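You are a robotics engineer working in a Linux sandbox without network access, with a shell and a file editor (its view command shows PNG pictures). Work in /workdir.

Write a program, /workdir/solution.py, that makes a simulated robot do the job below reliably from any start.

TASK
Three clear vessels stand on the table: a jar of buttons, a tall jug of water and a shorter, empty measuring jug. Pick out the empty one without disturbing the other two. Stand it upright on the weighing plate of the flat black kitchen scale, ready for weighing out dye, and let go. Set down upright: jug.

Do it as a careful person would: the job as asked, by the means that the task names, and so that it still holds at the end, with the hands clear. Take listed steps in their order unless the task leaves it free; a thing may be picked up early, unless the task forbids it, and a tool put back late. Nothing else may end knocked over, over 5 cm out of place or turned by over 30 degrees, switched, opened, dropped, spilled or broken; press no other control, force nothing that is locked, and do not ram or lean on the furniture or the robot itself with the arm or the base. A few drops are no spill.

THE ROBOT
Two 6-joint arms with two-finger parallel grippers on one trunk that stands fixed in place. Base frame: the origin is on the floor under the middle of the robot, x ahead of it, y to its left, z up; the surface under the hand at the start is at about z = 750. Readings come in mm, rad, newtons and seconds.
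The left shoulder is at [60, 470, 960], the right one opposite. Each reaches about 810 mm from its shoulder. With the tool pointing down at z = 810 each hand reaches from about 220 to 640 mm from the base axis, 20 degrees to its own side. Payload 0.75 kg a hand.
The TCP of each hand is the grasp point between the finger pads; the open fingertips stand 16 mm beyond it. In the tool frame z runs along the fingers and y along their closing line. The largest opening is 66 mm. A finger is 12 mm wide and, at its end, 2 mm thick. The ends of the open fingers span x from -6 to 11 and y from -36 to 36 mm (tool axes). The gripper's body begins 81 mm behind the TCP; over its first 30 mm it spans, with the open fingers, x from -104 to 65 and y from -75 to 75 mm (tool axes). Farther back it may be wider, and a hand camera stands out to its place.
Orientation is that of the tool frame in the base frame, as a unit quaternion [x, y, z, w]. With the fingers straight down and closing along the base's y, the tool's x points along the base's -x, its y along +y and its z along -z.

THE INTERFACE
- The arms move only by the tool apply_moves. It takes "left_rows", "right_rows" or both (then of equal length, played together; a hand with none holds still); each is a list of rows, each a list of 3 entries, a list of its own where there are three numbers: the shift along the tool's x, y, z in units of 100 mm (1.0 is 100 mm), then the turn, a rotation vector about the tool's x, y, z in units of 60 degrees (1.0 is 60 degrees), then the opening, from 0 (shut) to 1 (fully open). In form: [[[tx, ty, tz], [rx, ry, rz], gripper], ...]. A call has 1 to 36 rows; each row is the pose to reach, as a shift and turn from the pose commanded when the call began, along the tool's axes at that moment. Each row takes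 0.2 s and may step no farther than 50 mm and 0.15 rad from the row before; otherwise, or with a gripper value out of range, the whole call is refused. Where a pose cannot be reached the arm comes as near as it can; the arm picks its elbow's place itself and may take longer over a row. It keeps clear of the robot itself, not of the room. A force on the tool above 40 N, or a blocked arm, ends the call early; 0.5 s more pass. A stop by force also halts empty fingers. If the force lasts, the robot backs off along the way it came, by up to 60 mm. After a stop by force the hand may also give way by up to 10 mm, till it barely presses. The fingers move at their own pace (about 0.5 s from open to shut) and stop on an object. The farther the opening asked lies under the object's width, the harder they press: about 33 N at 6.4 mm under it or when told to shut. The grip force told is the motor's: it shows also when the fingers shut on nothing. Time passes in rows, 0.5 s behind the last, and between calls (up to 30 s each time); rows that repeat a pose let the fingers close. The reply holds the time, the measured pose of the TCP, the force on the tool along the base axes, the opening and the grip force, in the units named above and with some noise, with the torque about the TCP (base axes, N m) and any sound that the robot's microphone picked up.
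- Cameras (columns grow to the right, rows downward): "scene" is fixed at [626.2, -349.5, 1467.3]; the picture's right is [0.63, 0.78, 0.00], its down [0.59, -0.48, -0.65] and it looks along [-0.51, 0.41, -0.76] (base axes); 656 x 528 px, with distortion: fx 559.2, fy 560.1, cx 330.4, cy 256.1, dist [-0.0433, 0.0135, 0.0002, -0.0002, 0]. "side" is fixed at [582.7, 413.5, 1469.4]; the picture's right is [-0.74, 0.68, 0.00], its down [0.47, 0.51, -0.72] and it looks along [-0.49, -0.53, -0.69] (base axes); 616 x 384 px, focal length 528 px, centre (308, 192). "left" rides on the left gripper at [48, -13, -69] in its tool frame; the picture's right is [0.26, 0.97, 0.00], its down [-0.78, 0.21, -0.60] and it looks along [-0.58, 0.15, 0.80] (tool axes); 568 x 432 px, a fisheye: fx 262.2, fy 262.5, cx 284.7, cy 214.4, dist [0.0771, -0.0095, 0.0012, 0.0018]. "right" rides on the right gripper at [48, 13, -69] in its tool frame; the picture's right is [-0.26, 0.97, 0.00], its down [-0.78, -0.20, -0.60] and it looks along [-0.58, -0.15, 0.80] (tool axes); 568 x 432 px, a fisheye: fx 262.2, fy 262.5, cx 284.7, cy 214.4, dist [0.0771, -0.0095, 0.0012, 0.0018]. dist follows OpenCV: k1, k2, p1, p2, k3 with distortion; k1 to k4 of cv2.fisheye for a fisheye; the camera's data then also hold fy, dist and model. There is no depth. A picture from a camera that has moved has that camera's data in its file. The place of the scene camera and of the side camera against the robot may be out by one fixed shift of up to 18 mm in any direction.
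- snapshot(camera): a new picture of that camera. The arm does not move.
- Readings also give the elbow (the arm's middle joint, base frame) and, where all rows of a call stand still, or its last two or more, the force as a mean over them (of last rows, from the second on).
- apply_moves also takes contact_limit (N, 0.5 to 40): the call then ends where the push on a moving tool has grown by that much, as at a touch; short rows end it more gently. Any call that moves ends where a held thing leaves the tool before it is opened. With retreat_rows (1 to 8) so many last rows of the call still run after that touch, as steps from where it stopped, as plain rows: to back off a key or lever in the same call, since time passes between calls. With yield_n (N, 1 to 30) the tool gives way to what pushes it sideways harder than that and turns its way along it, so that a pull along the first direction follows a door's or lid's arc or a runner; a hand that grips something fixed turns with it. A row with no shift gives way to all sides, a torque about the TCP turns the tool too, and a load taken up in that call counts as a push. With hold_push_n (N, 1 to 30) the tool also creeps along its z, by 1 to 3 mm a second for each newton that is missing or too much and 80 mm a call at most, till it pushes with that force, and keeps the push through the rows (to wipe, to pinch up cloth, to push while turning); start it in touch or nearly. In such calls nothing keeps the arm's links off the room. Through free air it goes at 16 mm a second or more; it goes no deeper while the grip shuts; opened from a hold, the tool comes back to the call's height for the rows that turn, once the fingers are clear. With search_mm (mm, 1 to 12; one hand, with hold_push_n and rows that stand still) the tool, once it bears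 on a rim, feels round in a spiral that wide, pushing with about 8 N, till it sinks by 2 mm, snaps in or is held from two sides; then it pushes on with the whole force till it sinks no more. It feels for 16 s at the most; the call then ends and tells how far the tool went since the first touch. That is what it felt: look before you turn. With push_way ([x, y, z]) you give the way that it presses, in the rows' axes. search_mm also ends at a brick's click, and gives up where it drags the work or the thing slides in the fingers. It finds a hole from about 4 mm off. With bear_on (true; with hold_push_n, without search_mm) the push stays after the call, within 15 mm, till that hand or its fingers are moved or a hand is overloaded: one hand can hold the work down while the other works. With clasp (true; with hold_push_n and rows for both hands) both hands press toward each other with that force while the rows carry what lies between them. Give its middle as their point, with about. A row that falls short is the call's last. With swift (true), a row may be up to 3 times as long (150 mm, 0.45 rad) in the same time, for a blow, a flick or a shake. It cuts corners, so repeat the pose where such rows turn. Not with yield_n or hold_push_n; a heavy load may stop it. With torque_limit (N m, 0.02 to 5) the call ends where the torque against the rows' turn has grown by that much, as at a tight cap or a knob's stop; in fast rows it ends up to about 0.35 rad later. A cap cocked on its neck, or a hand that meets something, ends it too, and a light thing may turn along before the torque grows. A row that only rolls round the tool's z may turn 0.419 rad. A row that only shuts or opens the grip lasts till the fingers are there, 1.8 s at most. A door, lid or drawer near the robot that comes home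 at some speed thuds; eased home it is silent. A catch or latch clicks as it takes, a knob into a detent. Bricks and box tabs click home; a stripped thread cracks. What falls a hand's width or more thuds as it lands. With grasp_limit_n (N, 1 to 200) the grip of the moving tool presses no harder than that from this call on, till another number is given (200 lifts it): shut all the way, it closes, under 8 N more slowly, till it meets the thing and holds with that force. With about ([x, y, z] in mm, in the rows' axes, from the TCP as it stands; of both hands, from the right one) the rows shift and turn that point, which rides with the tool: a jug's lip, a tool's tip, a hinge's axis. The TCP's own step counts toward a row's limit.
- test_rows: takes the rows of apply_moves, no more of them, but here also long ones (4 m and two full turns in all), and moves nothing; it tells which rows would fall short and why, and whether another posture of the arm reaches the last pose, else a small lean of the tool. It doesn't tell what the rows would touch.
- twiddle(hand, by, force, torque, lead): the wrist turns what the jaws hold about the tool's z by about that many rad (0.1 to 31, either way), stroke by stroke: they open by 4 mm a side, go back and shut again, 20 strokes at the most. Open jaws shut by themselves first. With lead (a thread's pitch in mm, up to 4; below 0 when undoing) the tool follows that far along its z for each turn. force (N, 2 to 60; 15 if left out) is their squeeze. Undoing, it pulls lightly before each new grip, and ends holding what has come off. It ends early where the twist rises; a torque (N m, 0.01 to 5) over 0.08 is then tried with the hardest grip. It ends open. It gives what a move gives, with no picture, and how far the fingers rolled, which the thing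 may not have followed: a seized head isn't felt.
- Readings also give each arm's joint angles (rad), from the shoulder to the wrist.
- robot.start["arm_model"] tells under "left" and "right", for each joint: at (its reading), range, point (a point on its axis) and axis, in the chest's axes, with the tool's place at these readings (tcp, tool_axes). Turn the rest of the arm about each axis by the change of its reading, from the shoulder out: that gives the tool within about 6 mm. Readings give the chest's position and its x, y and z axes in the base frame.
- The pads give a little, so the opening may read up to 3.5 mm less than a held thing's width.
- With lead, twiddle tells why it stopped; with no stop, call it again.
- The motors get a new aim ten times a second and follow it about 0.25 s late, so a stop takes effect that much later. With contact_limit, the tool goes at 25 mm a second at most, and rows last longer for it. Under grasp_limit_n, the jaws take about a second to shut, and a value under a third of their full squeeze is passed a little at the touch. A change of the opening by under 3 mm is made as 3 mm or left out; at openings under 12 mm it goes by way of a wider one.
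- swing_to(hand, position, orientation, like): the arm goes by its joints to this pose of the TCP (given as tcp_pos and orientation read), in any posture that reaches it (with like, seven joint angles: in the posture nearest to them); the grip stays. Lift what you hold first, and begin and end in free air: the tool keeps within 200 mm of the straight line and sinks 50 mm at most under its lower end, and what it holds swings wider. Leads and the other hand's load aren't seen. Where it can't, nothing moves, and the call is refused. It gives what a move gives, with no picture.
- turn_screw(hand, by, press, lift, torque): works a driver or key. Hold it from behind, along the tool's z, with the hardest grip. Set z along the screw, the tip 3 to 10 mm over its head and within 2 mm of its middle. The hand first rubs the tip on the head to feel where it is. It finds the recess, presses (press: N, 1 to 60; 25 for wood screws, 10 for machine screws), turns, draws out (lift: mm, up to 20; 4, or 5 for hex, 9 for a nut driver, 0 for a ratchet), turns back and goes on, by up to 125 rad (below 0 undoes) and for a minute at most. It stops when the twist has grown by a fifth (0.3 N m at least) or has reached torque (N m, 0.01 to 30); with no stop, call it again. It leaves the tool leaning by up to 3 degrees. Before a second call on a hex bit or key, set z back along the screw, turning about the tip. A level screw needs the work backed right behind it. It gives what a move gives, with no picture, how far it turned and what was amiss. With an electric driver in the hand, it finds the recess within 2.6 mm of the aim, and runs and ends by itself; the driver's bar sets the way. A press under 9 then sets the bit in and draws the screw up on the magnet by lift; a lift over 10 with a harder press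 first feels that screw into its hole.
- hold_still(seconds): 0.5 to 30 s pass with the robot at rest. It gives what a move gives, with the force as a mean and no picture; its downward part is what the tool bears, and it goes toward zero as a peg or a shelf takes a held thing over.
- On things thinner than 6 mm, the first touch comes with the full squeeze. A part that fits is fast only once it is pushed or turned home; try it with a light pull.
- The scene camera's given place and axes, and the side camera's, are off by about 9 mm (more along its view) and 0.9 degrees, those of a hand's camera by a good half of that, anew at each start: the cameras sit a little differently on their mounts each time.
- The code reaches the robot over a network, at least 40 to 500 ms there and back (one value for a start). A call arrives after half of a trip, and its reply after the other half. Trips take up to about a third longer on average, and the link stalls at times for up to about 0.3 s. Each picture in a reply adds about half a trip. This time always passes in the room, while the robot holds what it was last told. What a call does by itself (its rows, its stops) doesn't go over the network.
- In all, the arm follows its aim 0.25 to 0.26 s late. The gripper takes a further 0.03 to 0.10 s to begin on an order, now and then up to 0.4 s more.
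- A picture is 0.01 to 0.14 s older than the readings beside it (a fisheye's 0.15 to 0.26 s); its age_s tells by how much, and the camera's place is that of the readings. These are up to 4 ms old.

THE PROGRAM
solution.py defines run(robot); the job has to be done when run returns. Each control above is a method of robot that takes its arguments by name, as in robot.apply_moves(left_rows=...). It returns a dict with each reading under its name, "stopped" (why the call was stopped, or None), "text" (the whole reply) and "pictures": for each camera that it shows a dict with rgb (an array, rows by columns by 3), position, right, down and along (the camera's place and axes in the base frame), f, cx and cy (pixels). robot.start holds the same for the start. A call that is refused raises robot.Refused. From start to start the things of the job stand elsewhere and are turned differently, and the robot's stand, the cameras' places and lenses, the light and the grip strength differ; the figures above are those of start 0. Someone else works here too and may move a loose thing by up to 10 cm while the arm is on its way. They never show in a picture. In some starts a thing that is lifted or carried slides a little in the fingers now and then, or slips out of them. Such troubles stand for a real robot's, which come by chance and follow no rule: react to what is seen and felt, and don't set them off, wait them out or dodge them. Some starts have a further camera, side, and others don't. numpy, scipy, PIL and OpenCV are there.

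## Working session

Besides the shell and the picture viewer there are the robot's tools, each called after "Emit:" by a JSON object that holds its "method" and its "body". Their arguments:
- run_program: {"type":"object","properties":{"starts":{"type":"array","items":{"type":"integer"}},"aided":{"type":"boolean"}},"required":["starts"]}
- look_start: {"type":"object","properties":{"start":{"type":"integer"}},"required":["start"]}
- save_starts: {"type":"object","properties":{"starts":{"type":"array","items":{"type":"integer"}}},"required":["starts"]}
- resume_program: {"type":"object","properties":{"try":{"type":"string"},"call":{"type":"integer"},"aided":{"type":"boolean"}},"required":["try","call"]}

Start 0 reads:
time: 0.0
left_tcp_pos: [264.9, 119.6, 1092.5]
left_orientation: [0.0, 1.0, 0.005, -0.002]
left_wrist_force: [0.9, 0.0, 0.2]
left_ft_torque: [-0.01, -0.04, -0.01]
left_width: 66.0
left_grasp_force: 0.0
left_joint angles: [1.042, 0.178, 0.0, 1.234, 0.0, 1.74, 1.042]
left_elbow: [115.9, 373.1, 1245.0]
right_tcp_pos: [271.5, -102.4, 1066.3]
right_orientation: [0.0, 1.0, -0.005, -0.002]
right_wrist_force: [-0.3, 0.4, -0.4]
right_ft_torque: [0.04, 0.03, -0.02]
right_width: 66.0
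right_grasp_force: 0.0
right_joint angles: [1.051, 0.234, 0.0, 1.243, -0.002, 1.677, 1.049]
right_elbow: [123.0, -359.0, 1237.9]
chest position: [-0.1, 0.2, 960.2]
chest axes: [[1.0, -0.0002, 0.0], [0.0002, 1.0, 0.0], [0.0, 0.0, 1.0]]
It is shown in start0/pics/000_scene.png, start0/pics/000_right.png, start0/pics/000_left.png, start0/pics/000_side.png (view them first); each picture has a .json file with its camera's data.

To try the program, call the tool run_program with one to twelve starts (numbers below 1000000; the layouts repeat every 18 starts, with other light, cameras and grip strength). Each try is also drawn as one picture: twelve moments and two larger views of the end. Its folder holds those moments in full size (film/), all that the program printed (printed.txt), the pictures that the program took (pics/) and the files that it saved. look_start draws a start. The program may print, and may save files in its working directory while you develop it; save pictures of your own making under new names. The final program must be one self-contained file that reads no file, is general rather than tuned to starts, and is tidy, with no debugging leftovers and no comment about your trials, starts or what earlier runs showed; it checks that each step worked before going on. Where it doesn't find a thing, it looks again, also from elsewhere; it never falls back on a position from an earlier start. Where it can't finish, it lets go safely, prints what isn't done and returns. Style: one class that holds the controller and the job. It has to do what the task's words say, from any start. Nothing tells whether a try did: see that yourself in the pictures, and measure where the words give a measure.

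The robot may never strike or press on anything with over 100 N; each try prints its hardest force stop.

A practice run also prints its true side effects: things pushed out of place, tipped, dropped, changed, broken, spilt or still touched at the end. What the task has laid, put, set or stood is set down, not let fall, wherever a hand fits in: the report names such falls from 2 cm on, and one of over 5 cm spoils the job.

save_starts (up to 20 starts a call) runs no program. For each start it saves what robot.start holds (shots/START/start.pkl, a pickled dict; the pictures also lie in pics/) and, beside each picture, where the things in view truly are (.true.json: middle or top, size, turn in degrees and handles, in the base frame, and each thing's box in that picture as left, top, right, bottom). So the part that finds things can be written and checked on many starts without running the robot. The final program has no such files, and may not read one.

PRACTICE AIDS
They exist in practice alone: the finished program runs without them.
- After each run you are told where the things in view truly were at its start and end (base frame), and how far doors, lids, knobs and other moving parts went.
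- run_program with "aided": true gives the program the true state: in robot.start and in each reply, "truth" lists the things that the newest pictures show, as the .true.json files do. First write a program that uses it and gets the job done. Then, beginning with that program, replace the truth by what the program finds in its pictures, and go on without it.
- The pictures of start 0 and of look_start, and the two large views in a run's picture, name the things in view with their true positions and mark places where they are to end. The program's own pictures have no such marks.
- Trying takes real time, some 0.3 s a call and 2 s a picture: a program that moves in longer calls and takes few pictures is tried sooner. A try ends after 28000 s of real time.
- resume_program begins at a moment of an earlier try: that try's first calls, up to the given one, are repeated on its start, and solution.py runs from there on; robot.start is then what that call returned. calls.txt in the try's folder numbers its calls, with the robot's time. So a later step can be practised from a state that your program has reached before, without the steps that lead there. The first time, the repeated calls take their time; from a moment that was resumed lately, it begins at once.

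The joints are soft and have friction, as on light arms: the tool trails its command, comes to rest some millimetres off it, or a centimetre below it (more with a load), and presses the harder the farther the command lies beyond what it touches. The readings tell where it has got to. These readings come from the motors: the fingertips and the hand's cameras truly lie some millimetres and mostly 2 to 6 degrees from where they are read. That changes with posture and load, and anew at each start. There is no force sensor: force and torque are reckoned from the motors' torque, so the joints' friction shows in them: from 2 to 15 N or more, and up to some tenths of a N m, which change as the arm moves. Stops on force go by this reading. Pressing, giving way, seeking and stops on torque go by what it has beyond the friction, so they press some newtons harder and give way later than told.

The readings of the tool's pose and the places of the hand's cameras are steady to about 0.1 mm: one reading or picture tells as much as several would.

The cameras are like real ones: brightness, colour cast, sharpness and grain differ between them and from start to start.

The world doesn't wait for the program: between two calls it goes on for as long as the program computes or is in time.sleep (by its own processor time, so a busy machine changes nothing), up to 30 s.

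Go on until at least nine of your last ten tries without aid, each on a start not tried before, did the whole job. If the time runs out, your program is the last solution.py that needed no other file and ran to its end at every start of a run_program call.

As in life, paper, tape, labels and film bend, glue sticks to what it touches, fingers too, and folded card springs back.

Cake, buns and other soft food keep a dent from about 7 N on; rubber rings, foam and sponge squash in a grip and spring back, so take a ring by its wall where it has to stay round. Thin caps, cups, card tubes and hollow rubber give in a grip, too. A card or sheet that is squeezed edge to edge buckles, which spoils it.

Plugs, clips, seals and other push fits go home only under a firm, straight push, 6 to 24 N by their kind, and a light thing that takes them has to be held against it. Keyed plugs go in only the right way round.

```bash
cd /workdir; ls -laR . | head -50; for f in start0/pics/*.json; do echo $f; cat $f; echo; done; nproc; python3 -c "import cv2, scipy, numpy; print(cv2.__version__, scipy.__version__, numpy.__version__)"; pip list 2>/dev/null
```

```text
.:
total 16
drwxr-xr-x  4 agent agent 4096 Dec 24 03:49 .
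drwxr-xr-x 22 root  root  4096 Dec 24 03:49 ..
drwxr-xr-x  2 agent agent 4096 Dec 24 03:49 pics
drwxr-xr-x  3 agent agent 4096 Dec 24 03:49 start0

./pics:
total 8
drwxr-xr-x 2 agent agent 4096 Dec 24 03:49 .
drwxr-xr-x 4 agent agent 4096 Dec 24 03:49 ..

./start0:
total 12
drwxr-xr-x 3 agent agent 4096 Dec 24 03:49 .
drwxr-xr-x 4 agent agent 4096 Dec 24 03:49 ..
drwxr-xr-x 2 agent agent 4096 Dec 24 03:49 pics

./start0/pics:
total 1672
drwxr-xr-x 2 agent agent   4096 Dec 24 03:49 .
drwxr-xr-x 3 agent agent   4096 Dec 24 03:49 ..
-rw-r--r-- 1 agent agent    272 Jan  1  1970 000_left.json
-rw-r--r-- 1 agent agent 388112 Jan  1  1970 000_left.png
-rw-r--r-- 1 agent agent    273 Jan  1  1970 000_right.json
-rw-r--r-- 1 agent agent 346947 Jan  1  1970 000_right.png
-rw-r--r-- 1 agent agent    274 Jan  1  1970 000_scene.json
-rw-r--r-- 1 agent agent 503469 Jan  1  1970 000_scene.png
-rw-r--r-- 1 agent agent    194 Jan  1  1970 000_side.json
-rw-r--r-- 1 agent agent 445086 Jan  1  1970 000_side.png
start0/pics/000_left.json
{"position": [216.3, 105.4, 1162.0], "right": [-0.2567, 0.9664, 0.0096], "down": [0.7782, 0.2008, 0.5951], "along": [0.5732, 0.1603, -0.8036], "f": 262.2, "cx": 284.7, "cy": 214.4, "fy": 262.5, "dist": [0.0771, -0.0095, 0.0012, 0.0018], "model": "fisheye", "age_s": 0.174}
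start0/pics/000_right.json
{"position": [224.1, -88.8, 1136.3], "right": [0.2546, 0.9669, -0.0129], "down": [0.778, -0.1969, 0.5966], "along": [0.5743, -0.1619, -0.8025], "f": 262.2, "cx": 284.7, "cy": 214.4, "fy": 262.5, "dist": [0.0771, -0.0095, 0.0012, 0.0018], "model": "fisheye", "age_s": 0.196}
start0/pics/000_scene.json
{"position": [626.2, -349.5, 1467.3], "right": [0.6312, 0.7756, 0.0], "down": [0.5881, -0.4786, -0.652], "along": [-0.5057, 0.4115, -0.7582], "f": 559.2, "cx": 330.4, "cy": 256.1, "fy": 560.1, "dist": [-0.0433, 0.0135, 0.0002, -0.0002, 0], "model": "radial", "age_s": 0.055}
start0/pics/000_side.json
{"position": [582.7, 413.5, 1469.4], "right": [-0.7373, 0.6755, 0.0], "down": [0.466, 0.5087, -0.7239], "along": [-0.489, -0.5338, -0.6899], "f": 527.5, "cx": 308.0, "cy": 192.0, "age_s": 0.094}
2
4.12.0 1.16.1 2.3.5
```

View /workdir/start0/pics/000_scene.png

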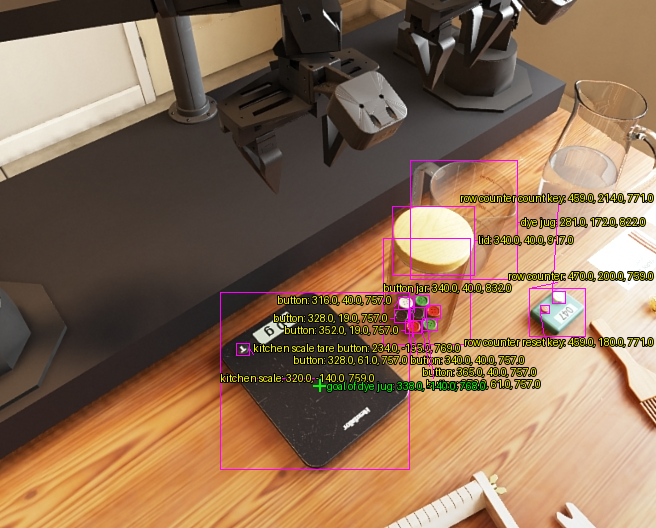

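View /workdir/start0/pics/000_right.png

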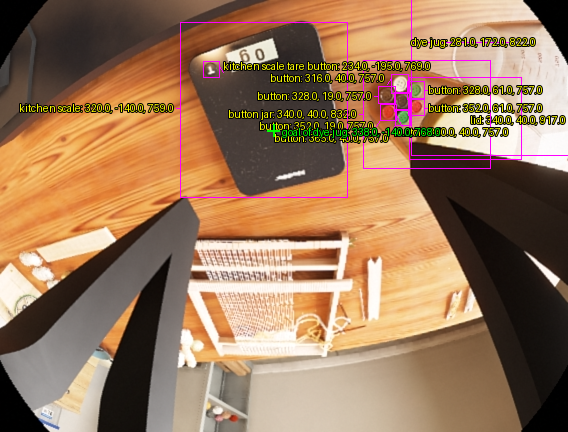

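View /workdir/start0/pics/000_left.png

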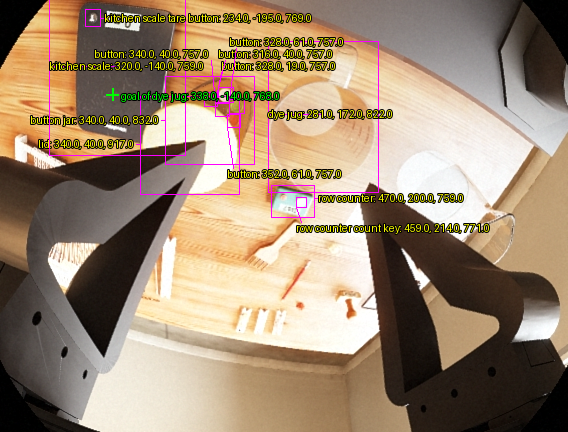

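View /workdir/start0/pics/000_side.png

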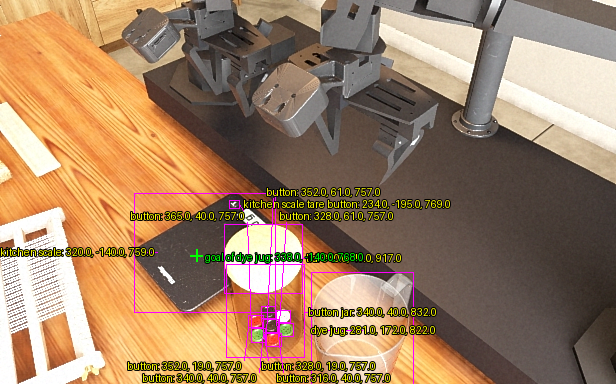

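Emit:
{"method": "save_starts", "body": {"starts": [0,1,2,3,4,5,6,7,8,9,10,11,12,13,14,15,16,17]}}

```text
shots/0: start.pkl, pics/000_scene.true.json, pics/000_right.true.json, pics/000_left.true.json, pics/000_side.true.json
shots/1: start.pkl, pics/000_scene.true.json, pics/000_right.true.json, pics/000_left.true.json, pics/000_side.true.json
shots/2: start.pkl, pics/000_scene.true.json, pics/000_right.true.json, pics/000_left.true.json, pics/000_side.true.json
shots/3: start.pkl, pics/000_scene.true.json, pics/000_right.true.json, pics/000_left.true.json, pics/000_side.true.json
shots/4: start.pkl, pics/000_scene.true.json, pics/000_right.true.json, pics/000_left.true.json, pics/000_side.true.json
shots/5: start.pkl, pics/000_scene.true.json, pics/000_right.true.json, pics/000_left.true.json, pics/000_side.true.json
shots/6: start.pkl, pics/000_scene.true.json, pics/000_right.true.json, pics/000_left.true.json, pics/000_side.true.json
shots/7: start.pkl, pics/000_scene.true.json, pics/000_right.true.json, pics/000_left.true.json, pics/000_side.true.json
shots/8: start.pkl, pics/000_scene.true.json, pics/000_right.true.json, pics/000_left.true.json, pics/000_side.true.json
shots/9: start.pkl, pics/000_scene.true.json, pics/000_right.true.json, pics/000_left.true.json, pics/000_side.true.json
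shots/10: start.pkl, pics/000_scene.true.json, pics/000_right.true.json, pics/000_left.true.json, pics/000_side.true.json
shots/11: start.pkl, pics/000_scene.true.json, pics/000_right.true.json, pics/000_left.true.json, pics/000_side.true.json
shots/12: start.pkl, pics/000_scene.true.json, pics/000_right.true.json, pics/000_left.true.json, pics/000_side.true.json
shots/13: start.pkl, pics/000_scene.true.json, pics/000_right.true.json, pics/000_left.true.json, pics/000_side.true.json
shots/14: start.pkl, pics/000_scene.true.json, pics/000_right.true.json, pics/000_left.true.json, pics/000_side.true.json
shots/15: start.pkl, pics/000_scene.true.json, pics/000_right.true.json, pics/000_left.true.json, pics/000_side.true.json
shots/16: start.pkl, pics/000_scene.true.json, pics/000_right.true.json, pics/000_left.true.json, pics/000_side.true.json
shots/17: start.pkl, pics/000_scene.true.json, pics/000_right.true.json, pics/000_left.true.json, pics/000_side.true.json
```

```bash
cd /workdir; cat > summ.py <<'E'
import json,glob,pickle,sys
import numpy as np
for s in sorted(int(x.split('/')[1]) for x in glob.glob('shots/*')):
    th={}
    for f in glob.glob(f'shots/{s}/pics/*.true.json'):
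        for t in json.load(open(f))['things']:
            th[t['name']]=t
    d=pickle.load(open(f'shots/{s}/start.pkl','rb'))
    print(s,list(d['pictures']), d['left_tcp_pos'],d['right_tcp_pos'],d['chest position'], d['pictures']['scene']['position'])
    for n,t in th.items():
        if n in('button',) or 'key' in n: continue
        print('    ',n,t.get('centre',t.get('top')),t.get('size'),t.get('yaw'),t.get('handles'))
E
python3 summ.py; python3 -c "
import pkgutil; print(sorted(m.name for m in pkgutil.iter_modules() if 'site-packages' in str(m.module_finder)))"
```

```text
0 ['scene', 'right', 'left', 'side'] [264.9, 119.6, 1092.5] [271.5, -102.4, 1066.3] [-0.1, 0.2, 960.2] [ 626.2 -349.5 1467.3]
     dye jug [281.0, 172.0, 822.0] [173.0, 120.0, 145.0] -177.0 [[201.0, 168.0, 830.0]]
     kitchen scale pan [338.0, -140.0, 768.0] [146.0, 140.0] -90.0 None
     lid [340.0, 40.0, 917.0] [100.0, 100.0, 25.0] -90.0 None
     button jar [340.0, 40.0, 832.0] [100.0, 100.0, 164.0] -90.0 None
     kitchen scale [320.0, -140.0, 759.0] [170.0, 220.0, 18.0] -90.0 None
     kitchen scale tare button [234.0, -195.0, 769.0] None None [[234.0, -195.0, 771.0]]
     row counter [470.0, 200.0, 759.0] [70.0, 50.0, 17.0] -90.0 None
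1 ['scene', 'right', 'left', 'side'] [316.5, 158.7, 1052.3] [270.2, -105.0, 1064.5] [0.1, -0.2, 959.9] [ -46.3  373.3 1579.1]
     dye jug [288.0, 178.0, 822.0] [173.0, 120.0, 145.0] -83.0 [[298.0, 99.0, 830.0]]
     kitchen scale pan [338.0, -190.0, 768.0] [146.0, 140.0] -90.0 None
     lid [340.0, -10.0, 917.0] [100.0, 100.0, 25.0] -90.0 None
     button jar [340.0, -10.0, 832.0] [100.0, 100.0, 164.0] -90.0 None
     water jug [364.0, 370.0, 855.0] [175.0, 119.0, 210.0] 0.0 [[445.0, 370.0, 884.0]]
     kitchen scale [320.0, -190.0, 759.0] [170.0, 220.0, 18.0] -90.0 None
     row counter [470.0, 150.0, 759.0] [70.0, 50.0, 17.0] -90.0 None
     kitchen scale tare button [234.0, -245.0, 769.0] None None [[234.0, -245.0, 771.0]]
2 ['scene', 'right', 'left', 'side'] [388.9, 224.1, 1036.7] [338.3, -104.0, 1014.8] [0.1, -0.1, 959.8] [-134.   386.4 1557. ]
     dye jug [283.0, 213.0, 822.0] [173.0, 120.0, 145.0] 45.0 [[341.0, 270.0, 830.0]]
     kitchen scale pan [338.0, -140.0, 768.0] [146.0, 140.0] -90.0 None
     lid [340.0, 40.0, 917.0] [100.0, 100.0, 25.0] -90.0 None
     button jar [340.0, 40.0, 832.0] [100.0, 100.0, 164.0] -90.0 None
     kitchen scale [320.0, -140.0, 759.0] [170.0, 220.0, 18.0] -90.0 None
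     water jug [364.0, 420.0, 855.0] [175.0, 119.0, 210.0] 0.0 [[445.0, 420.0, 884.0]]
     kitchen scale tare button [234.0, -195.0, 769.0] None None [[234.0, -195.0, 771.0]]
     row counter [470.0, 200.0, 759.0] [70.0, 50.0, 17.0] -90.0 None
3 ['scene', 'right', 'left', 'side'] [375.8, 183.5, 988.2] [365.9, -202.9, 1050.9] [0.1, 0.2, 959.9] [-107.1  338.3 1570.7]
     dye jug [267.0, 163.0, 822.0] [173.0, 120.0, 145.0] 21.0 [[342.0, 192.0, 830.0]]
     kitchen scale pan [338.0, -190.0, 768.0] [146.0, 140.0] -90.0 None
     lid [340.0, -10.0, 917.0] [100.0, 100.0, 25.0] -90.0 None
     water jug [364.0, 370.0, 855.0] [175.0, 119.0, 210.0] 0.0 [[445.0, 370.0, 884.0]]
     row counter [470.0, 150.0, 759.0] [70.0, 50.0, 17.0] -90.0 None
     button jar [340.0, -10.0, 832.0] [100.0, 100.0, 164.0] -90.0 None
     kitchen scale [320.0, -190.0, 759.0] [170.0, 220.0, 18.0] -90.0 None
     red yarn sample card [480.0, 340.0, 751.0] [127.0, 76.0, 2.0] -92.0 None
     knot of waste yarn [559.0, 278.0, 757.0] None None None
4 ['scene', 'right', 'left', 'side'] [355.1, 222.0, 1061.8] [347.1, -70.4, 1031.8] [0.0, 0.1, 960.2] [ 792.  -136.9 1467.9]
     dye jug [327.0, 241.0, 822.0] [173.0, 120.0, 145.0] -139.0 [[266.0, 188.0, 830.0]]
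     kitchen scale pan [338.0, -140.0, 768.0] [146.0, 140.0] -90.0 None
     lid [340.0, 40.0, 917.0] [100.0, 100.0, 25.0] -90.0 None
     button jar [340.0, 40.0, 832.0] [100.0, 100.0, 164.0] -90.0 None
     kitchen scale [320.0, -140.0, 759.0] [170.0, 220.0, 18.0] -90.0 None
     water jug [364.0, 420.0, 855.0] [175.0, 119.0, 210.0] 0.0 [[445.0, 420.0, 884.0]]
     kitchen scale tare button [234.0, -195.0, 769.0] None None [[234.0, -195.0, 771.0]]
5 ['scene', 'right', 'left', 'side'] [426.2, 261.2, 1012.1] [348.6, -59.8, 962.8] [0.1, 0.1, 960.1] [ 327.7 -356.5 1565.6]
     dye jug [360.0, 277.0, 822.0] [173.0, 120.0, 145.0] 10.0 [[440.0, 291.0, 830.0]]
     kitchen scale pan [388.0, -90.0, 768.0] [146.0, 140.0] -90.0 None
     lid [390.0, 90.0, 917.0] [100.0, 100.0, 25.0] -90.0 None
     kitchen scale [370.0, -90.0, 759.0] [170.0, 220.0, 18.0] -90.0 None
     button jar [390.0, 90.0, 832.0] [100.0, 100.0, 164.0] -90.0 None
     kitchen scale tare button [284.0, -145.0, 769.0] None None [[284.0, -145.0, 771.0]]
     row counter [520.0, 250.0, 759.0] [70.0, 50.0, 17.0] -90.0 None
6 ['scene', 'right', 'left', 'side'] [360.2, 213.8, 1057.8] [347.8, -64.7, 1022.7] [0.1, -0.1, 959.9] [ 870.1 -138.2 1359.8]
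     dye jug [335.0, 247.0, 822.0] [173.0, 120.0, 145.0] 177.0 [[255.0, 252.0, 830.0]]
     kitchen scale pan [338.0, -140.0, 768.0] [146.0, 140.0] -90.0 None
     lid [340.0, 40.0, 917.0] [100.0, 100.0, 25.0] -90.0 None
     button jar [340.0, 40.0, 832.0] [100.0, 100.0, 164.0] -90.0 None
     kitchen scale [320.0, -140.0, 759.0] [170.0, 220.0, 18.0] -90.0 None
     water jug [364.0, 420.0, 855.0] [175.0, 119.0, 210.0] 0.0 [[445.0, 420.0, 884.0]]
     kitchen scale tare button [234.0, -195.0, 769.0] None None [[234.0, -195.0, 771.0]]
7 ['scene', 'right', 'left', 'side'] [408.0, 254.1, 991.8] [344.4, -80.7, 993.4] [0.1, 0.0, 960.0] [-194.3  413.4 1481.7]
     dye jug [275.0, 234.0, 822.0] [173.0, 120.0, 145.0] -2.0 [[355.0, 231.0, 830.0]]
     kitchen scale pan [338.0, -90.0, 768.0] [146.0, 140.0] -90.0 None
     lid [340.0, 90.0, 917.0] [100.0, 100.0, 25.0] -90.0 None
     kitchen scale [320.0, -90.0, 759.0] [170.0, 220.0, 18.0] -90.0 None
     row counter [470.0, 250.0, 759.0] [70.0, 50.0, 17.0] -90.0 None
     button jar [340.0, 90.0, 832.0] [100.0, 100.0, 164.0] -90.0 None
     kitchen scale tare button [234.0, -145.0, 769.0] None None [[234.0, -145.0, 771.0]]
     water jug [364.0, 470.0, 855.0] [175.0, 119.0, 210.0] 0.0 [[445.0, 470.0, 884.0]]
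8 ['scene', 'right', 'left', 'side'] [317.9, 156.8, 1070.5] [330.8, -125.6, 1005.9] [0.0, -0.0, 960.0] [ 277.4 -423.9 1576.8]
     dye jug [291.0, 232.0, 822.0] [173.0, 120.0, 145.0] 89.0 [[293.0, 312.0, 830.0]]
     kitchen scale pan [388.0, -140.0, 768.0] [146.0, 140.0] -90.0 None
     lid [390.0, 40.0, 917.0] [100.0, 100.0, 25.0] -90.0 None
     kitchen scale [370.0, -140.0, 759.0] [170.0, 220.0, 18.0] -90.0 None
     kitchen scale tare button [284.0, -195.0, 769.0] None None [[284.0, -195.0, 771.0]]
     button jar [390.0, 40.0, 832.0] [100.0, 100.0, 164.0] -90.0 None
     water jug [414.0, 420.0, 855.0] [175.0, 119.0, 210.0] 0.0 [[495.0, 420.0, 884.0]]
9 ['scene', 'right', 'left', 'side'] [352.6, 225.4, 1039.7] [346.2, -75.7, 1013.1] [-0.1, -0.0, 959.9] [ 671.1 -309.8 1469.5]
     dye jug [290.0, 204.0, 822.0] [173.0, 120.0, 145.0] 72.0 [[315.0, 280.0, 830.0]]
     kitchen scale pan [338.0, -140.0, 768.0] [146.0, 140.0] -90.0 None
     lid [340.0, 40.0, 917.0] [100.0, 100.0, 25.0] -90.0 None
     button jar [340.0, 40.0, 832.0] [100.0, 100.0, 164.0] -90.0 None
     kitchen scale [320.0, -140.0, 759.0] [170.0, 220.0, 18.0] -90.0 None
     water jug [364.0, 420.0, 855.0] [175.0, 119.0, 210.0] 0.0 [[445.0, 420.0, 884.0]]
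     kitchen scale tare button [234.0, -195.0, 769.0] None None [[234.0, -195.0, 771.0]]
10 ['scene', 'right', 'left', 'side'] [388.9, 271.5, 1013.8] [347.6, -65.8, 962.3] [-0.2, -0.0, 960.0] [-274.2  396.3 1477.7]
     dye jug [279.0, 284.0, 822.0] [173.0, 120.0, 145.0] 78.0 [[296.0, 363.0, 830.0]]
     kitchen scale pan [388.0, -90.0, 768.0] [146.0, 140.0] -90.0 None
     lid [390.0, 90.0, 917.0] [100.0, 100.0, 25.0] -90.0 None
     kitchen scale [370.0, -90.0, 759.0] [170.0, 220.0, 18.0] -90.0 None
     button jar [390.0, 90.0, 832.0] [100.0, 100.0, 164.0] -90.0 None
     kitchen scale tare button [284.0, -145.0, 769.0] None None [[284.0, -145.0, 771.0]]
     water jug [414.0, 470.0, 855.0] [175.0, 119.0, 210.0] 0.0 [[495.0, 470.0, 884.0]]
11 ['scene', 'right', 'left', 'side'] [399.9, 376.9, 1060.3] [353.5, -16.0, 961.8] [0.0, 0.3, 959.9] [ 865.4 -242.8 1821. ]
     dye jug [326.0, 293.0, 822.0] [173.0, 120.0, 145.0] 133.0 [[271.0, 351.0, 830.0]]
     kitchen scale pan [338.0, -90.0, 768.0] [146.0, 140.0] -90.0 None
     lid [340.0, 90.0, 917.0] [100.0, 100.0, 25.0] -90.0 None
     button jar [340.0, 90.0, 832.0] [100.0, 100.0, 164.0] -90.0 None
     kitchen scale [320.0, -90.0, 759.0] [170.0, 220.0, 18.0] -90.0 None
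     water jug [364.0, 470.0, 855.0] [175.0, 119.0, 210.0] 0.0 [[445.0, 470.0, 884.0]]
     kitchen scale tare button [234.0, -145.0, 769.0] None None [[234.0, -145.0, 771.0]]
     warp beam wing nut [576.0, -19.0, 764.0] None None [[577.0, -14.0, 764.0]]
     warp beam [533.0, -188.0, 764.0] None None [[561.0, -77.0, 770.0]]
12 ['scene', 'right', 'left', 'side'] [350.2, 371.8, 1033.5] [353.0, -13.5, 961.9] [-0.1, -0.1, 960.2] [ 853.5 -258.6 1810. ]
     dye jug [273.0, 289.0, 822.0] [173.0, 120.0, 145.0] -5.0 [[353.0, 281.0, 830.0]]
     kitchen scale pan [338.0, -90.0, 768.0] [146.0, 140.0] -90.0 None
     lid [340.0, 90.0, 917.0] [100.0, 100.0, 25.0] -90.0 None
     button jar [340.0, 90.0, 832.0] [100.0, 100.0, 164.0] -90.0 None
     kitchen scale [320.0, -90.0, 759.0] [170.0, 220.0, 18.0] -90.0 None
     water jug [364.0, 470.0, 855.0] [175.0, 119.0, 210.0] 0.0 [[445.0, 470.0, 884.0]]
     kitchen scale tare button [234.0, -145.0, 769.0] None None [[234.0, -145.0, 771.0]]
     warp beam wing nut [576.0, -19.0, 764.0] None None [[577.0, -14.0, 764.0]]
13 ['scene', 'right', 'left', 'side'] [339.2, 244.7, 1052.0] [282.5, -66.8, 1056.4] [0.2, -0.1, 960.1] [ 723.2 -350.9 1384.4]
     dye jug [274.0, 245.0, 822.0] [173.0, 120.0, 145.0] -20.0 [[349.0, 217.0, 830.0]]
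     kitchen scale pan [338.0, -140.0, 768.0] [146.0, 140.0] -90.0 None
     lid [340.0, 40.0, 917.0] [100.0, 100.0, 25.0] -90.0 None
     button jar [340.0, 40.0, 832.0] [100.0, 100.0, 164.0] -90.0 None
     water jug [364.0, 420.0, 855.0] [175.0, 119.0, 210.0] 0.0 [[445.0, 420.0, 884.0]]
     kitchen scale [320.0, -140.0, 759.0] [170.0, 220.0, 18.0] -90.0 None
     kitchen scale tare button [234.0, -195.0, 769.0] None None [[234.0, -195.0, 771.0]]
     row counter [470.0, 200.0, 759.0] [70.0, 50.0, 17.0] -90.0 None
14 ['scene', 'right', 'left', 'side'] [333.0, 305.4, 1030.2] [346.2, -70.9, 962.1] [0.1, -0.0, 960.0] [ 833.2   96.1 1498.4]
     dye jug [345.0, 279.0, 822.0] [173.0, 120.0, 145.0] -60.0 [[385.0, 209.0, 830.0]]
     kitchen scale pan [388.0, -90.0, 768.0] [146.0, 140.0] -90.0 None
     lid [390.0, 90.0, 917.0] [100.0, 100.0, 25.0] -90.0 None
     kitchen scale [370.0, -90.0, 759.0] [170.0, 220.0, 18.0] -90.0 None
     kitchen scale tare button [284.0, -145.0, 769.0] None None [[284.0, -145.0, 771.0]]
     button jar [390.0, 90.0, 832.0] [100.0, 100.0, 164.0] -90.0 None
     water jug [414.0, 470.0, 855.0] [175.0, 119.0, 210.0] 0.0 [[495.0, 470.0, 884.0]]
15 ['scene', 'right', 'left', 'side'] [382.6, 168.6, 963.2] [338.9, -101.3, 1022.6] [0.0, -0.0, 960.0] [1219.  -162.6 1515.1]
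     dye jug [374.0, 198.0, 822.0] [173.0, 120.0, 145.0] -177.0 [[294.0, 195.0, 830.0]]
     kitchen scale pan [388.0, -140.0, 768.0] [146.0, 140.0] -90.0 None
     lid [390.0, 40.0, 917.0] [100.0, 100.0, 25.0] -90.0 None
     button jar [390.0, 40.0, 832.0] [100.0, 100.0, 164.0] -90.0 None
     row counter [520.0, 200.0, 759.0] [70.0, 50.0, 17.0] -90.0 None
     kitchen scale [370.0, -140.0, 759.0] [170.0, 220.0, 18.0] -90.0 None
     kitchen scale tare button [284.0, -195.0, 769.0] None None [[284.0, -195.0, 771.0]]
16 ['scene', 'right', 'left', 'side'] [367.5, 279.8, 1086.8] [350.0, -50.9, 961.7] [0.1, 0.1, 960.0] [ 696.8 -323.6 1483.2]
     dye jug [251.0, 241.0, 822.0] [173.0, 120.0, 145.0] -91.0 [[249.0, 161.0, 830.0]]
     kitchen scale pan [388.0, -140.0, 768.0] [146.0, 140.0] -90.0 None
     lid [390.0, 40.0, 917.0] [100.0, 100.0, 25.0] -90.0 None
     button jar [390.0, 40.0, 832.0] [100.0, 100.0, 164.0] -90.0 None
     kitchen scale [370.0, -140.0, 759.0] [170.0, 220.0, 18.0] -90.0 None
     kitchen scale tare button [284.0, -195.0, 769.0] None None [[284.0, -195.0, 771.0]]
     water jug [414.0, 420.0, 855.0] [175.0, 119.0, 210.0] 0.0 [[495.0, 420.0, 884.0]]
     warp beam wing nut [626.0, -69.0, 764.0] None None [[627.0, -64.0, 764.0]]
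17 ['scene', 'right', 'left', 'side'] [400.2, 299.2, 993.7] [344.9, -79.3, 1020.4] [-0.3, -0.0, 960.0] [-153.2  420.2 1521.9]
     dye jug [298.0, 234.0, 822.0] [173.0, 120.0, 145.0] -23.0 [[372.0, 203.0, 830.0]]
     kitchen scale pan [338.0, -140.0, 768.0] [146.0, 140.0] -90.0 None
     lid [340.0, 40.0, 917.0] [100.0, 100.0, 25.0] -90.0 None
     water jug [364.0, 420.0, 855.0] [175.0, 119.0, 210.0] 0.0 [[445.0, 420.0, 884.0]]
     button jar [340.0, 40.0, 832.0] [100.0, 100.0, 164.0] -90.0 None
     row counter [470.0, 200.0, 759.0] [70.0, 50.0, 17.0] -90.0 None
     kitchen scale [320.0, -140.0, 759.0] [170.0, 220.0, 18.0] -90.0 None
     red yarn sample card [480.0, 390.0, 751.0] [127.0, 76.0, 2.0] -92.0 None
     knot of waste yarn [559.0, 328.0, 757.0] None None None
['OpenGL', 'PIL', 'absl', 'etils', 'fsspec', 'glfw', 'importlib_resources', 'mujoco', 'numpy', 'scipy', 'typing_extensions', 'zipp']
```

```bash
cd /workdir; cat > mont.py <<'E'
import sys,pickle,cv2,numpy as np
cam=sys.argv[1]; out=sys.argv[2]; ss=[int(x) for x in sys.argv[3:]]
ims=[]
for s in ss:
    d=pickle.load(open(f'shots/{s}/start.pkl','rb'))
    im=d['pictures'][cam]['rgb'][:,:,::-1].copy() if cam in d['pictures'] else np.zeros((384,616,3),np.uint8)
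    cv2.putText(im,str(s),(5,25),0,0.9,(0,255,0),2); ims.append(im)
H=max(i.shape[0] for i in ims);W=max(i.shape[1] for i in ims)
ims=[cv2.copyMakeBorder(i,0,H-i.shape[0],0,W-i.shape[1],0) for i in ims]
while len(ims)%3: ims.append(np.zeros_like(ims[0]))
cv2.imwrite(out,np.vstack([np.hstack(ims[i:i+3]) for i in range(0,len(ims),3)]))
E
mkdir -p v; python3 mont.py scene v/a.png 0 1 2 3 4 5 6 7 8; python3 mont.py scene v/b.png 9 10 11 12 13 14 15 16 17
```

```text
(no output)
```

View /workdir/v/a.png

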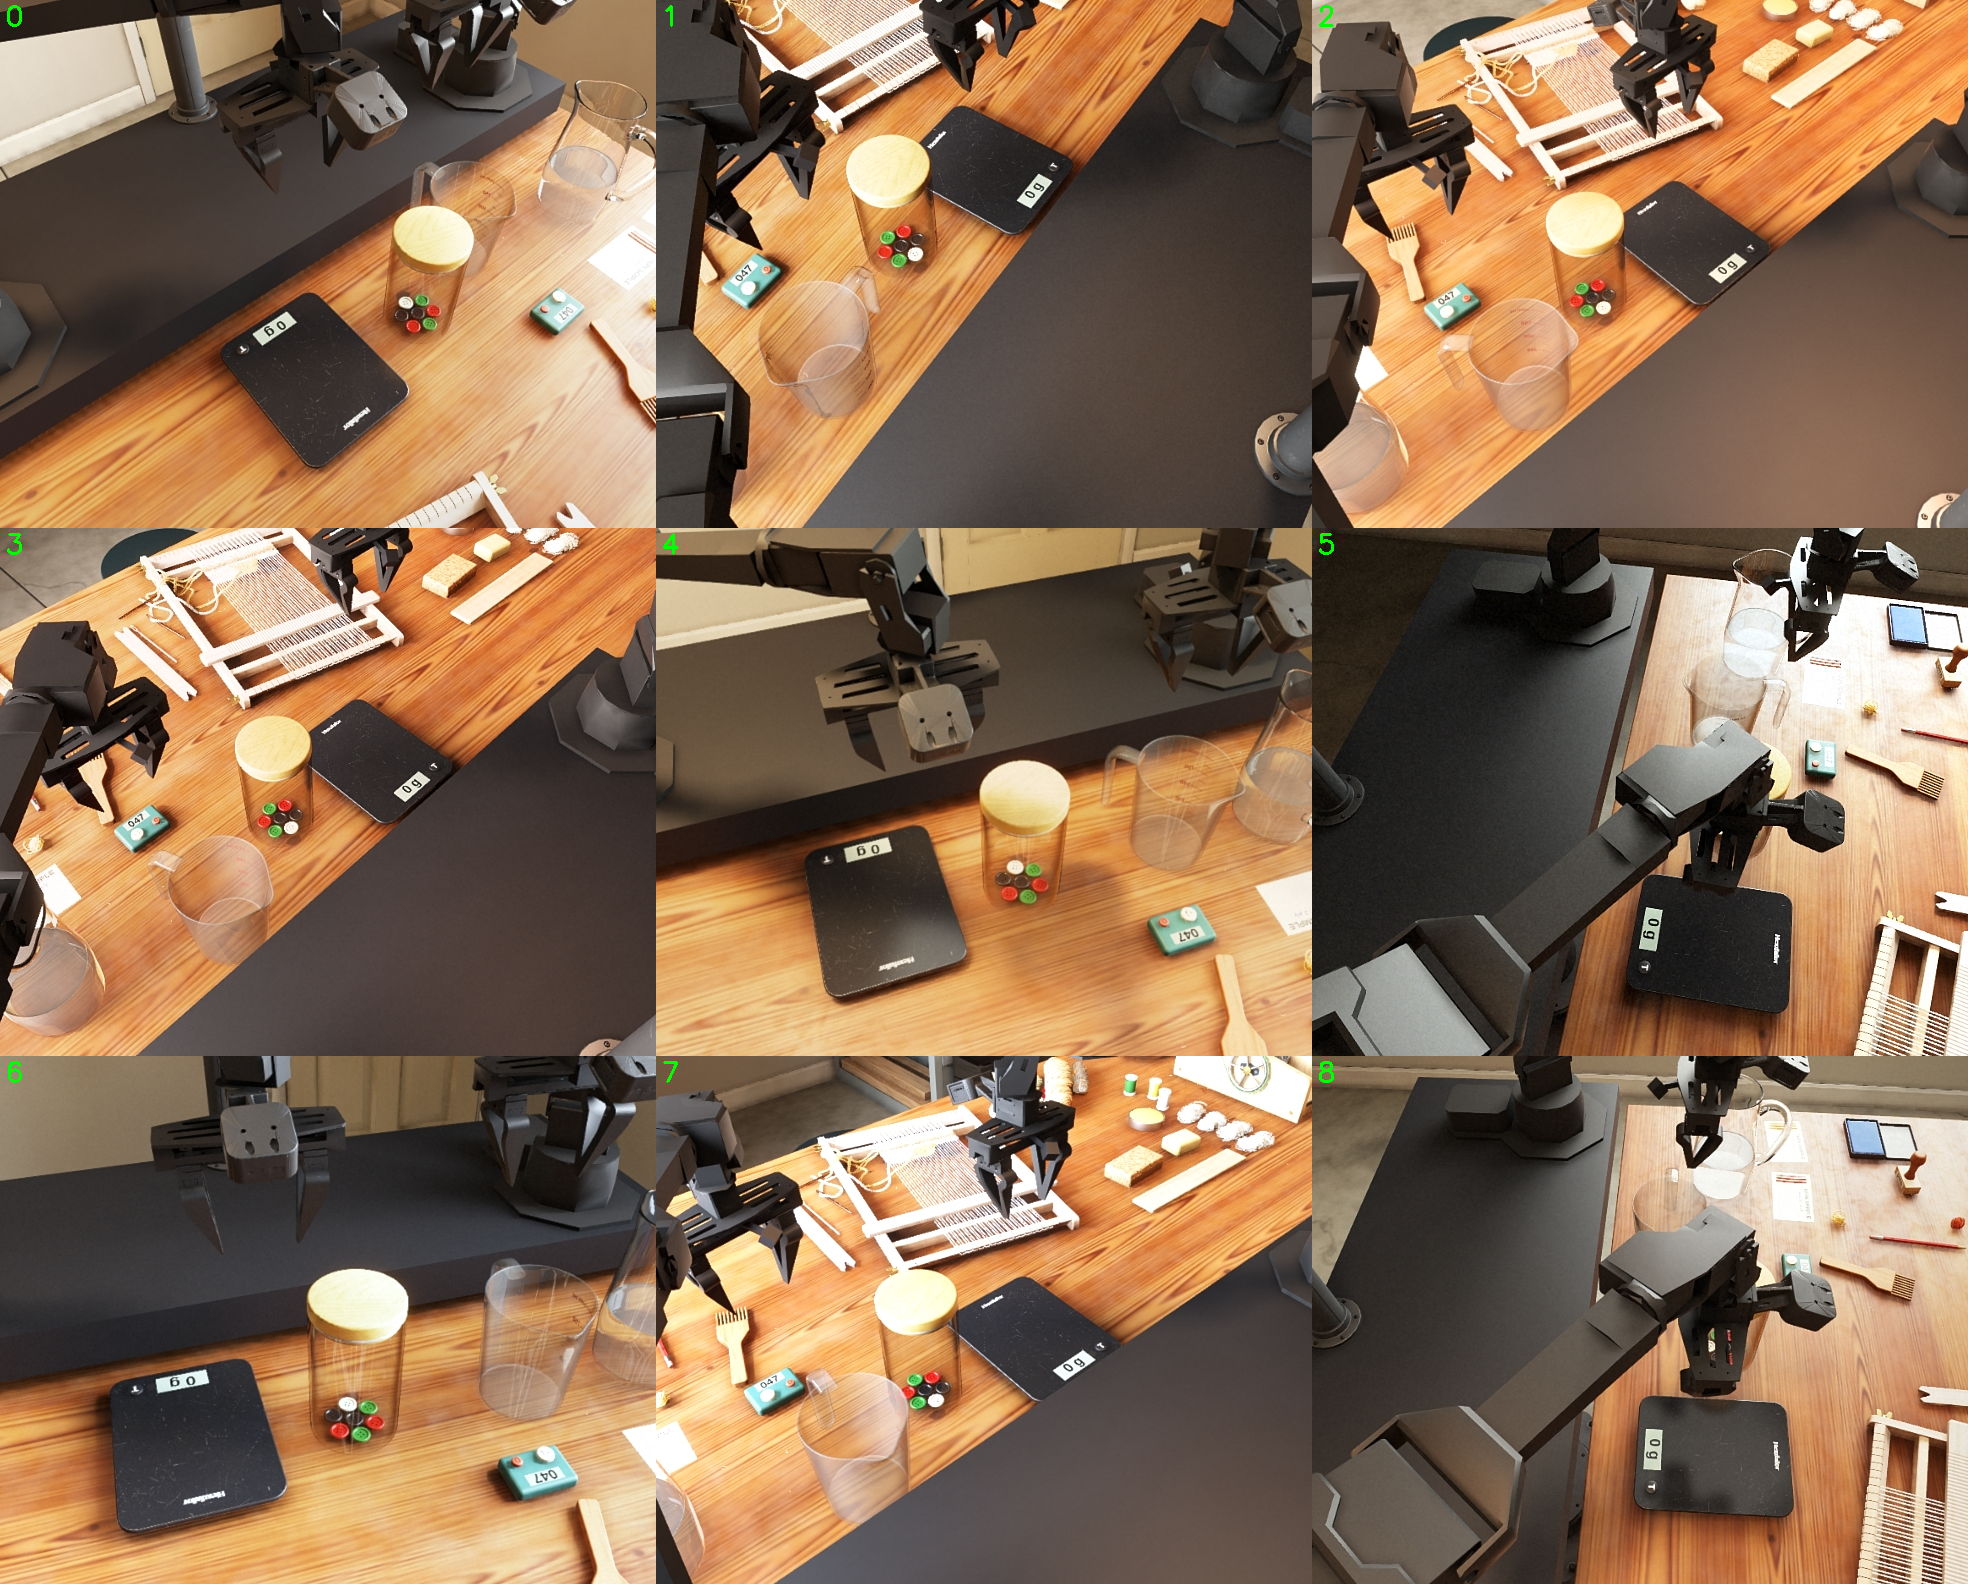

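View /workdir/v/b.png

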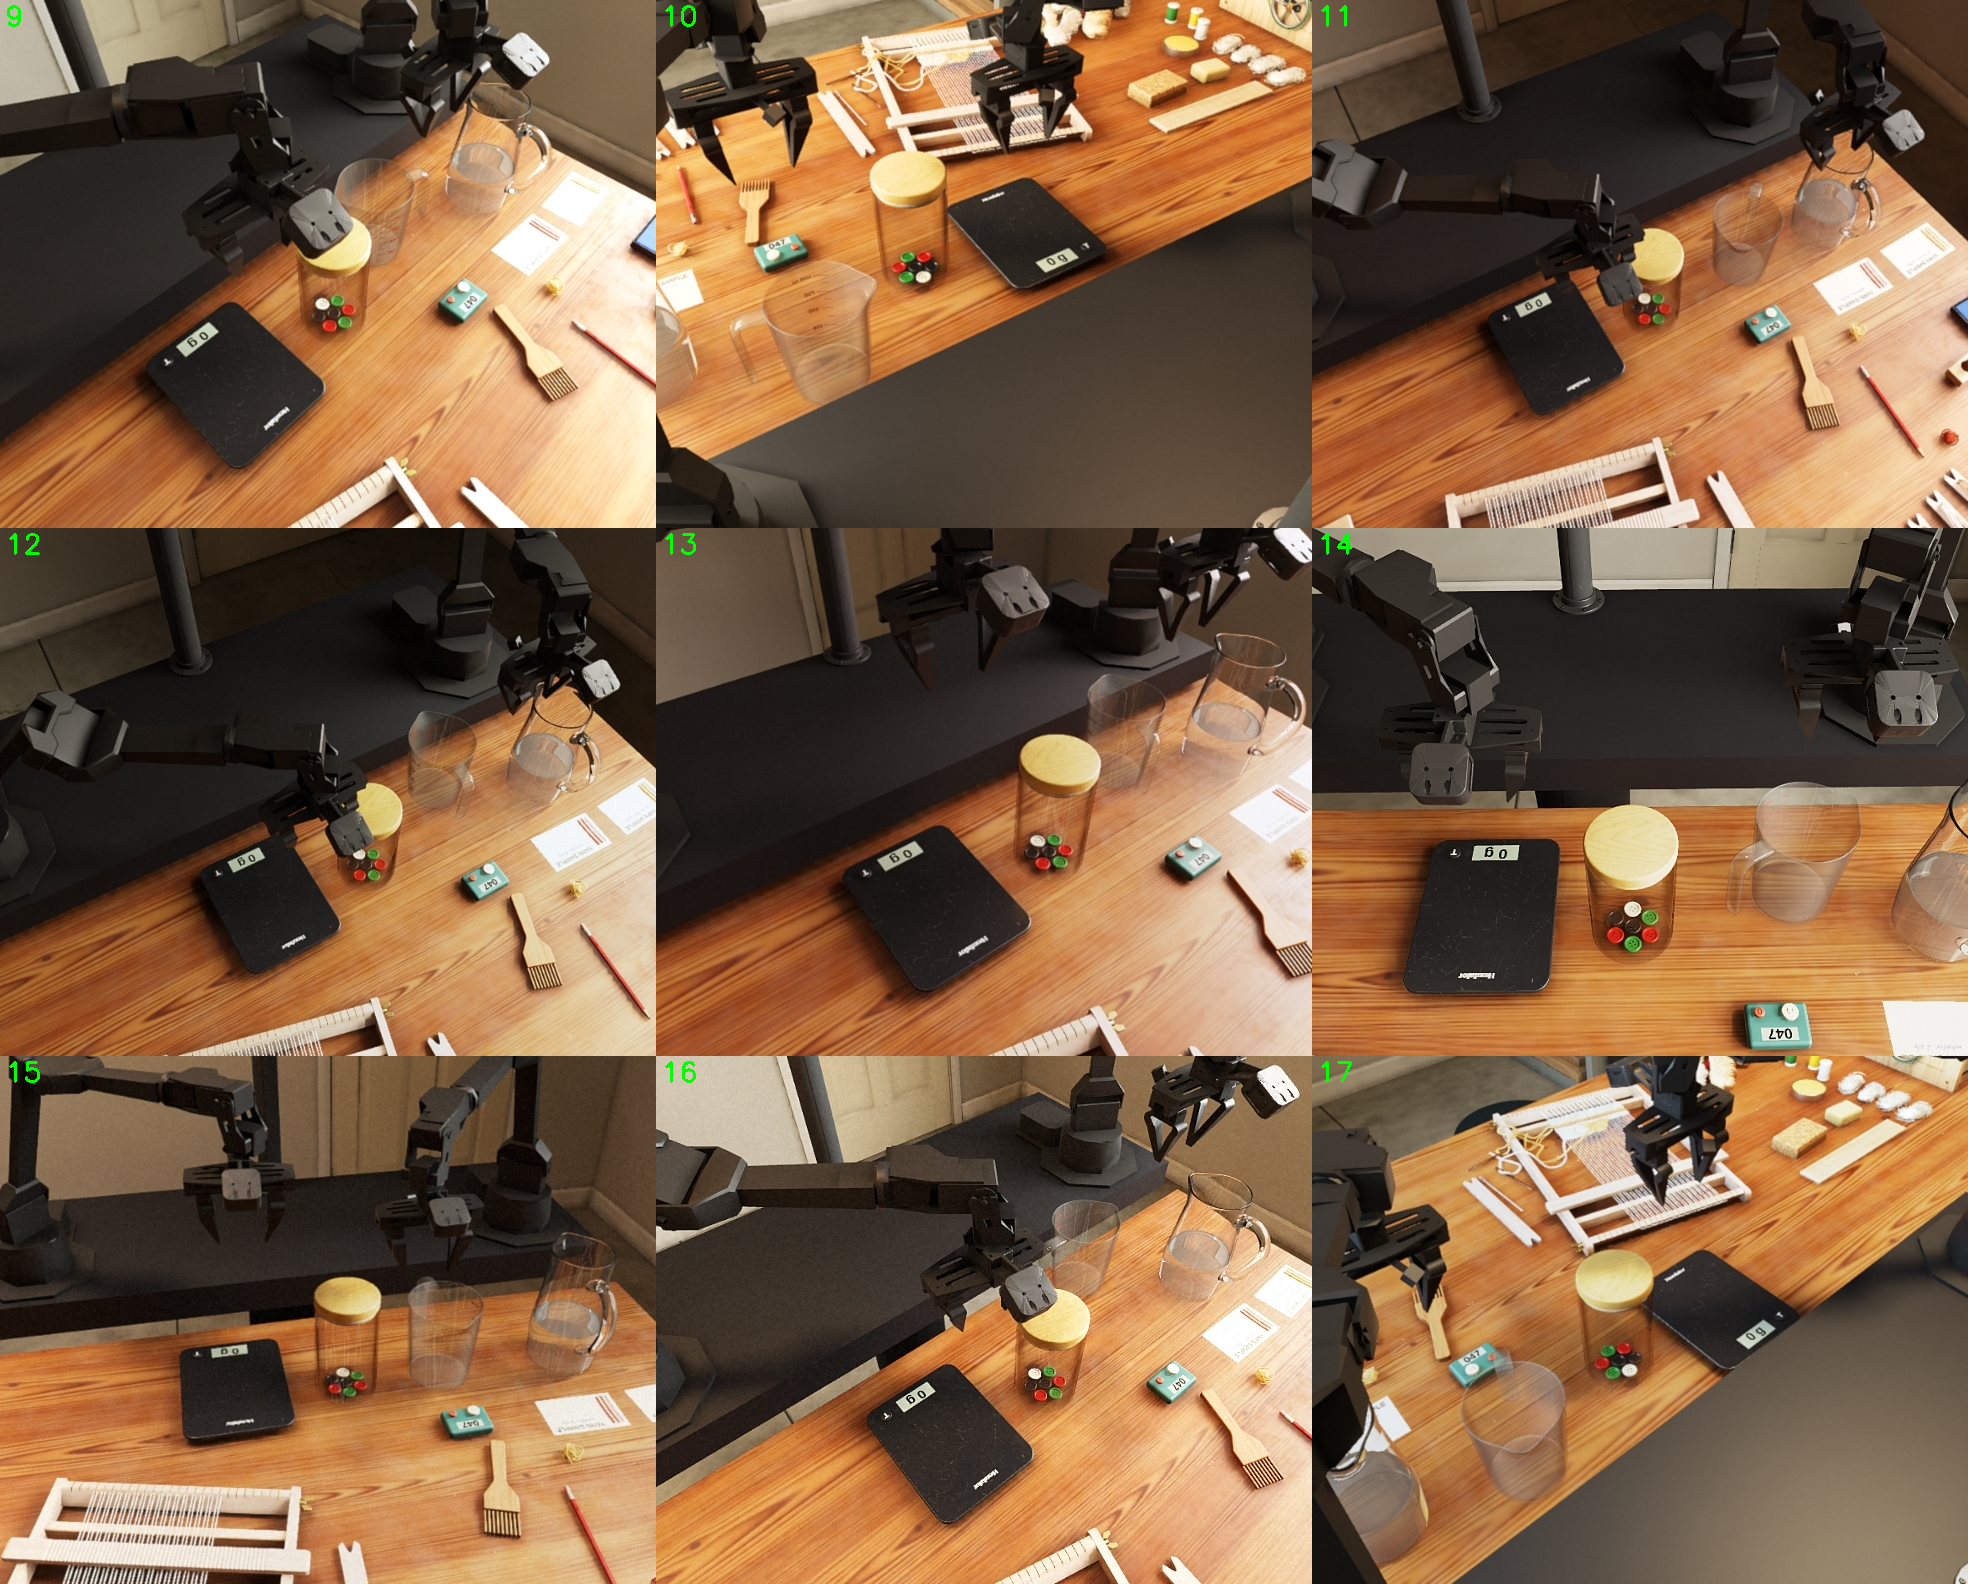

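```bash
cd /workdir; python3 mont.py left v/a.png 0 1 2 3 4 5 6 7 8; python3 mont.py left v/b.png 9 10 11 12 13 14 15 16 17;  python3 mont.py side v/c.png 0 1 2 3 4 5 6 7 8 9 10 11; python3 mont.py right v/d.png 0 1 2 3 4 5 6 7 8
```

```text
(no output)
```

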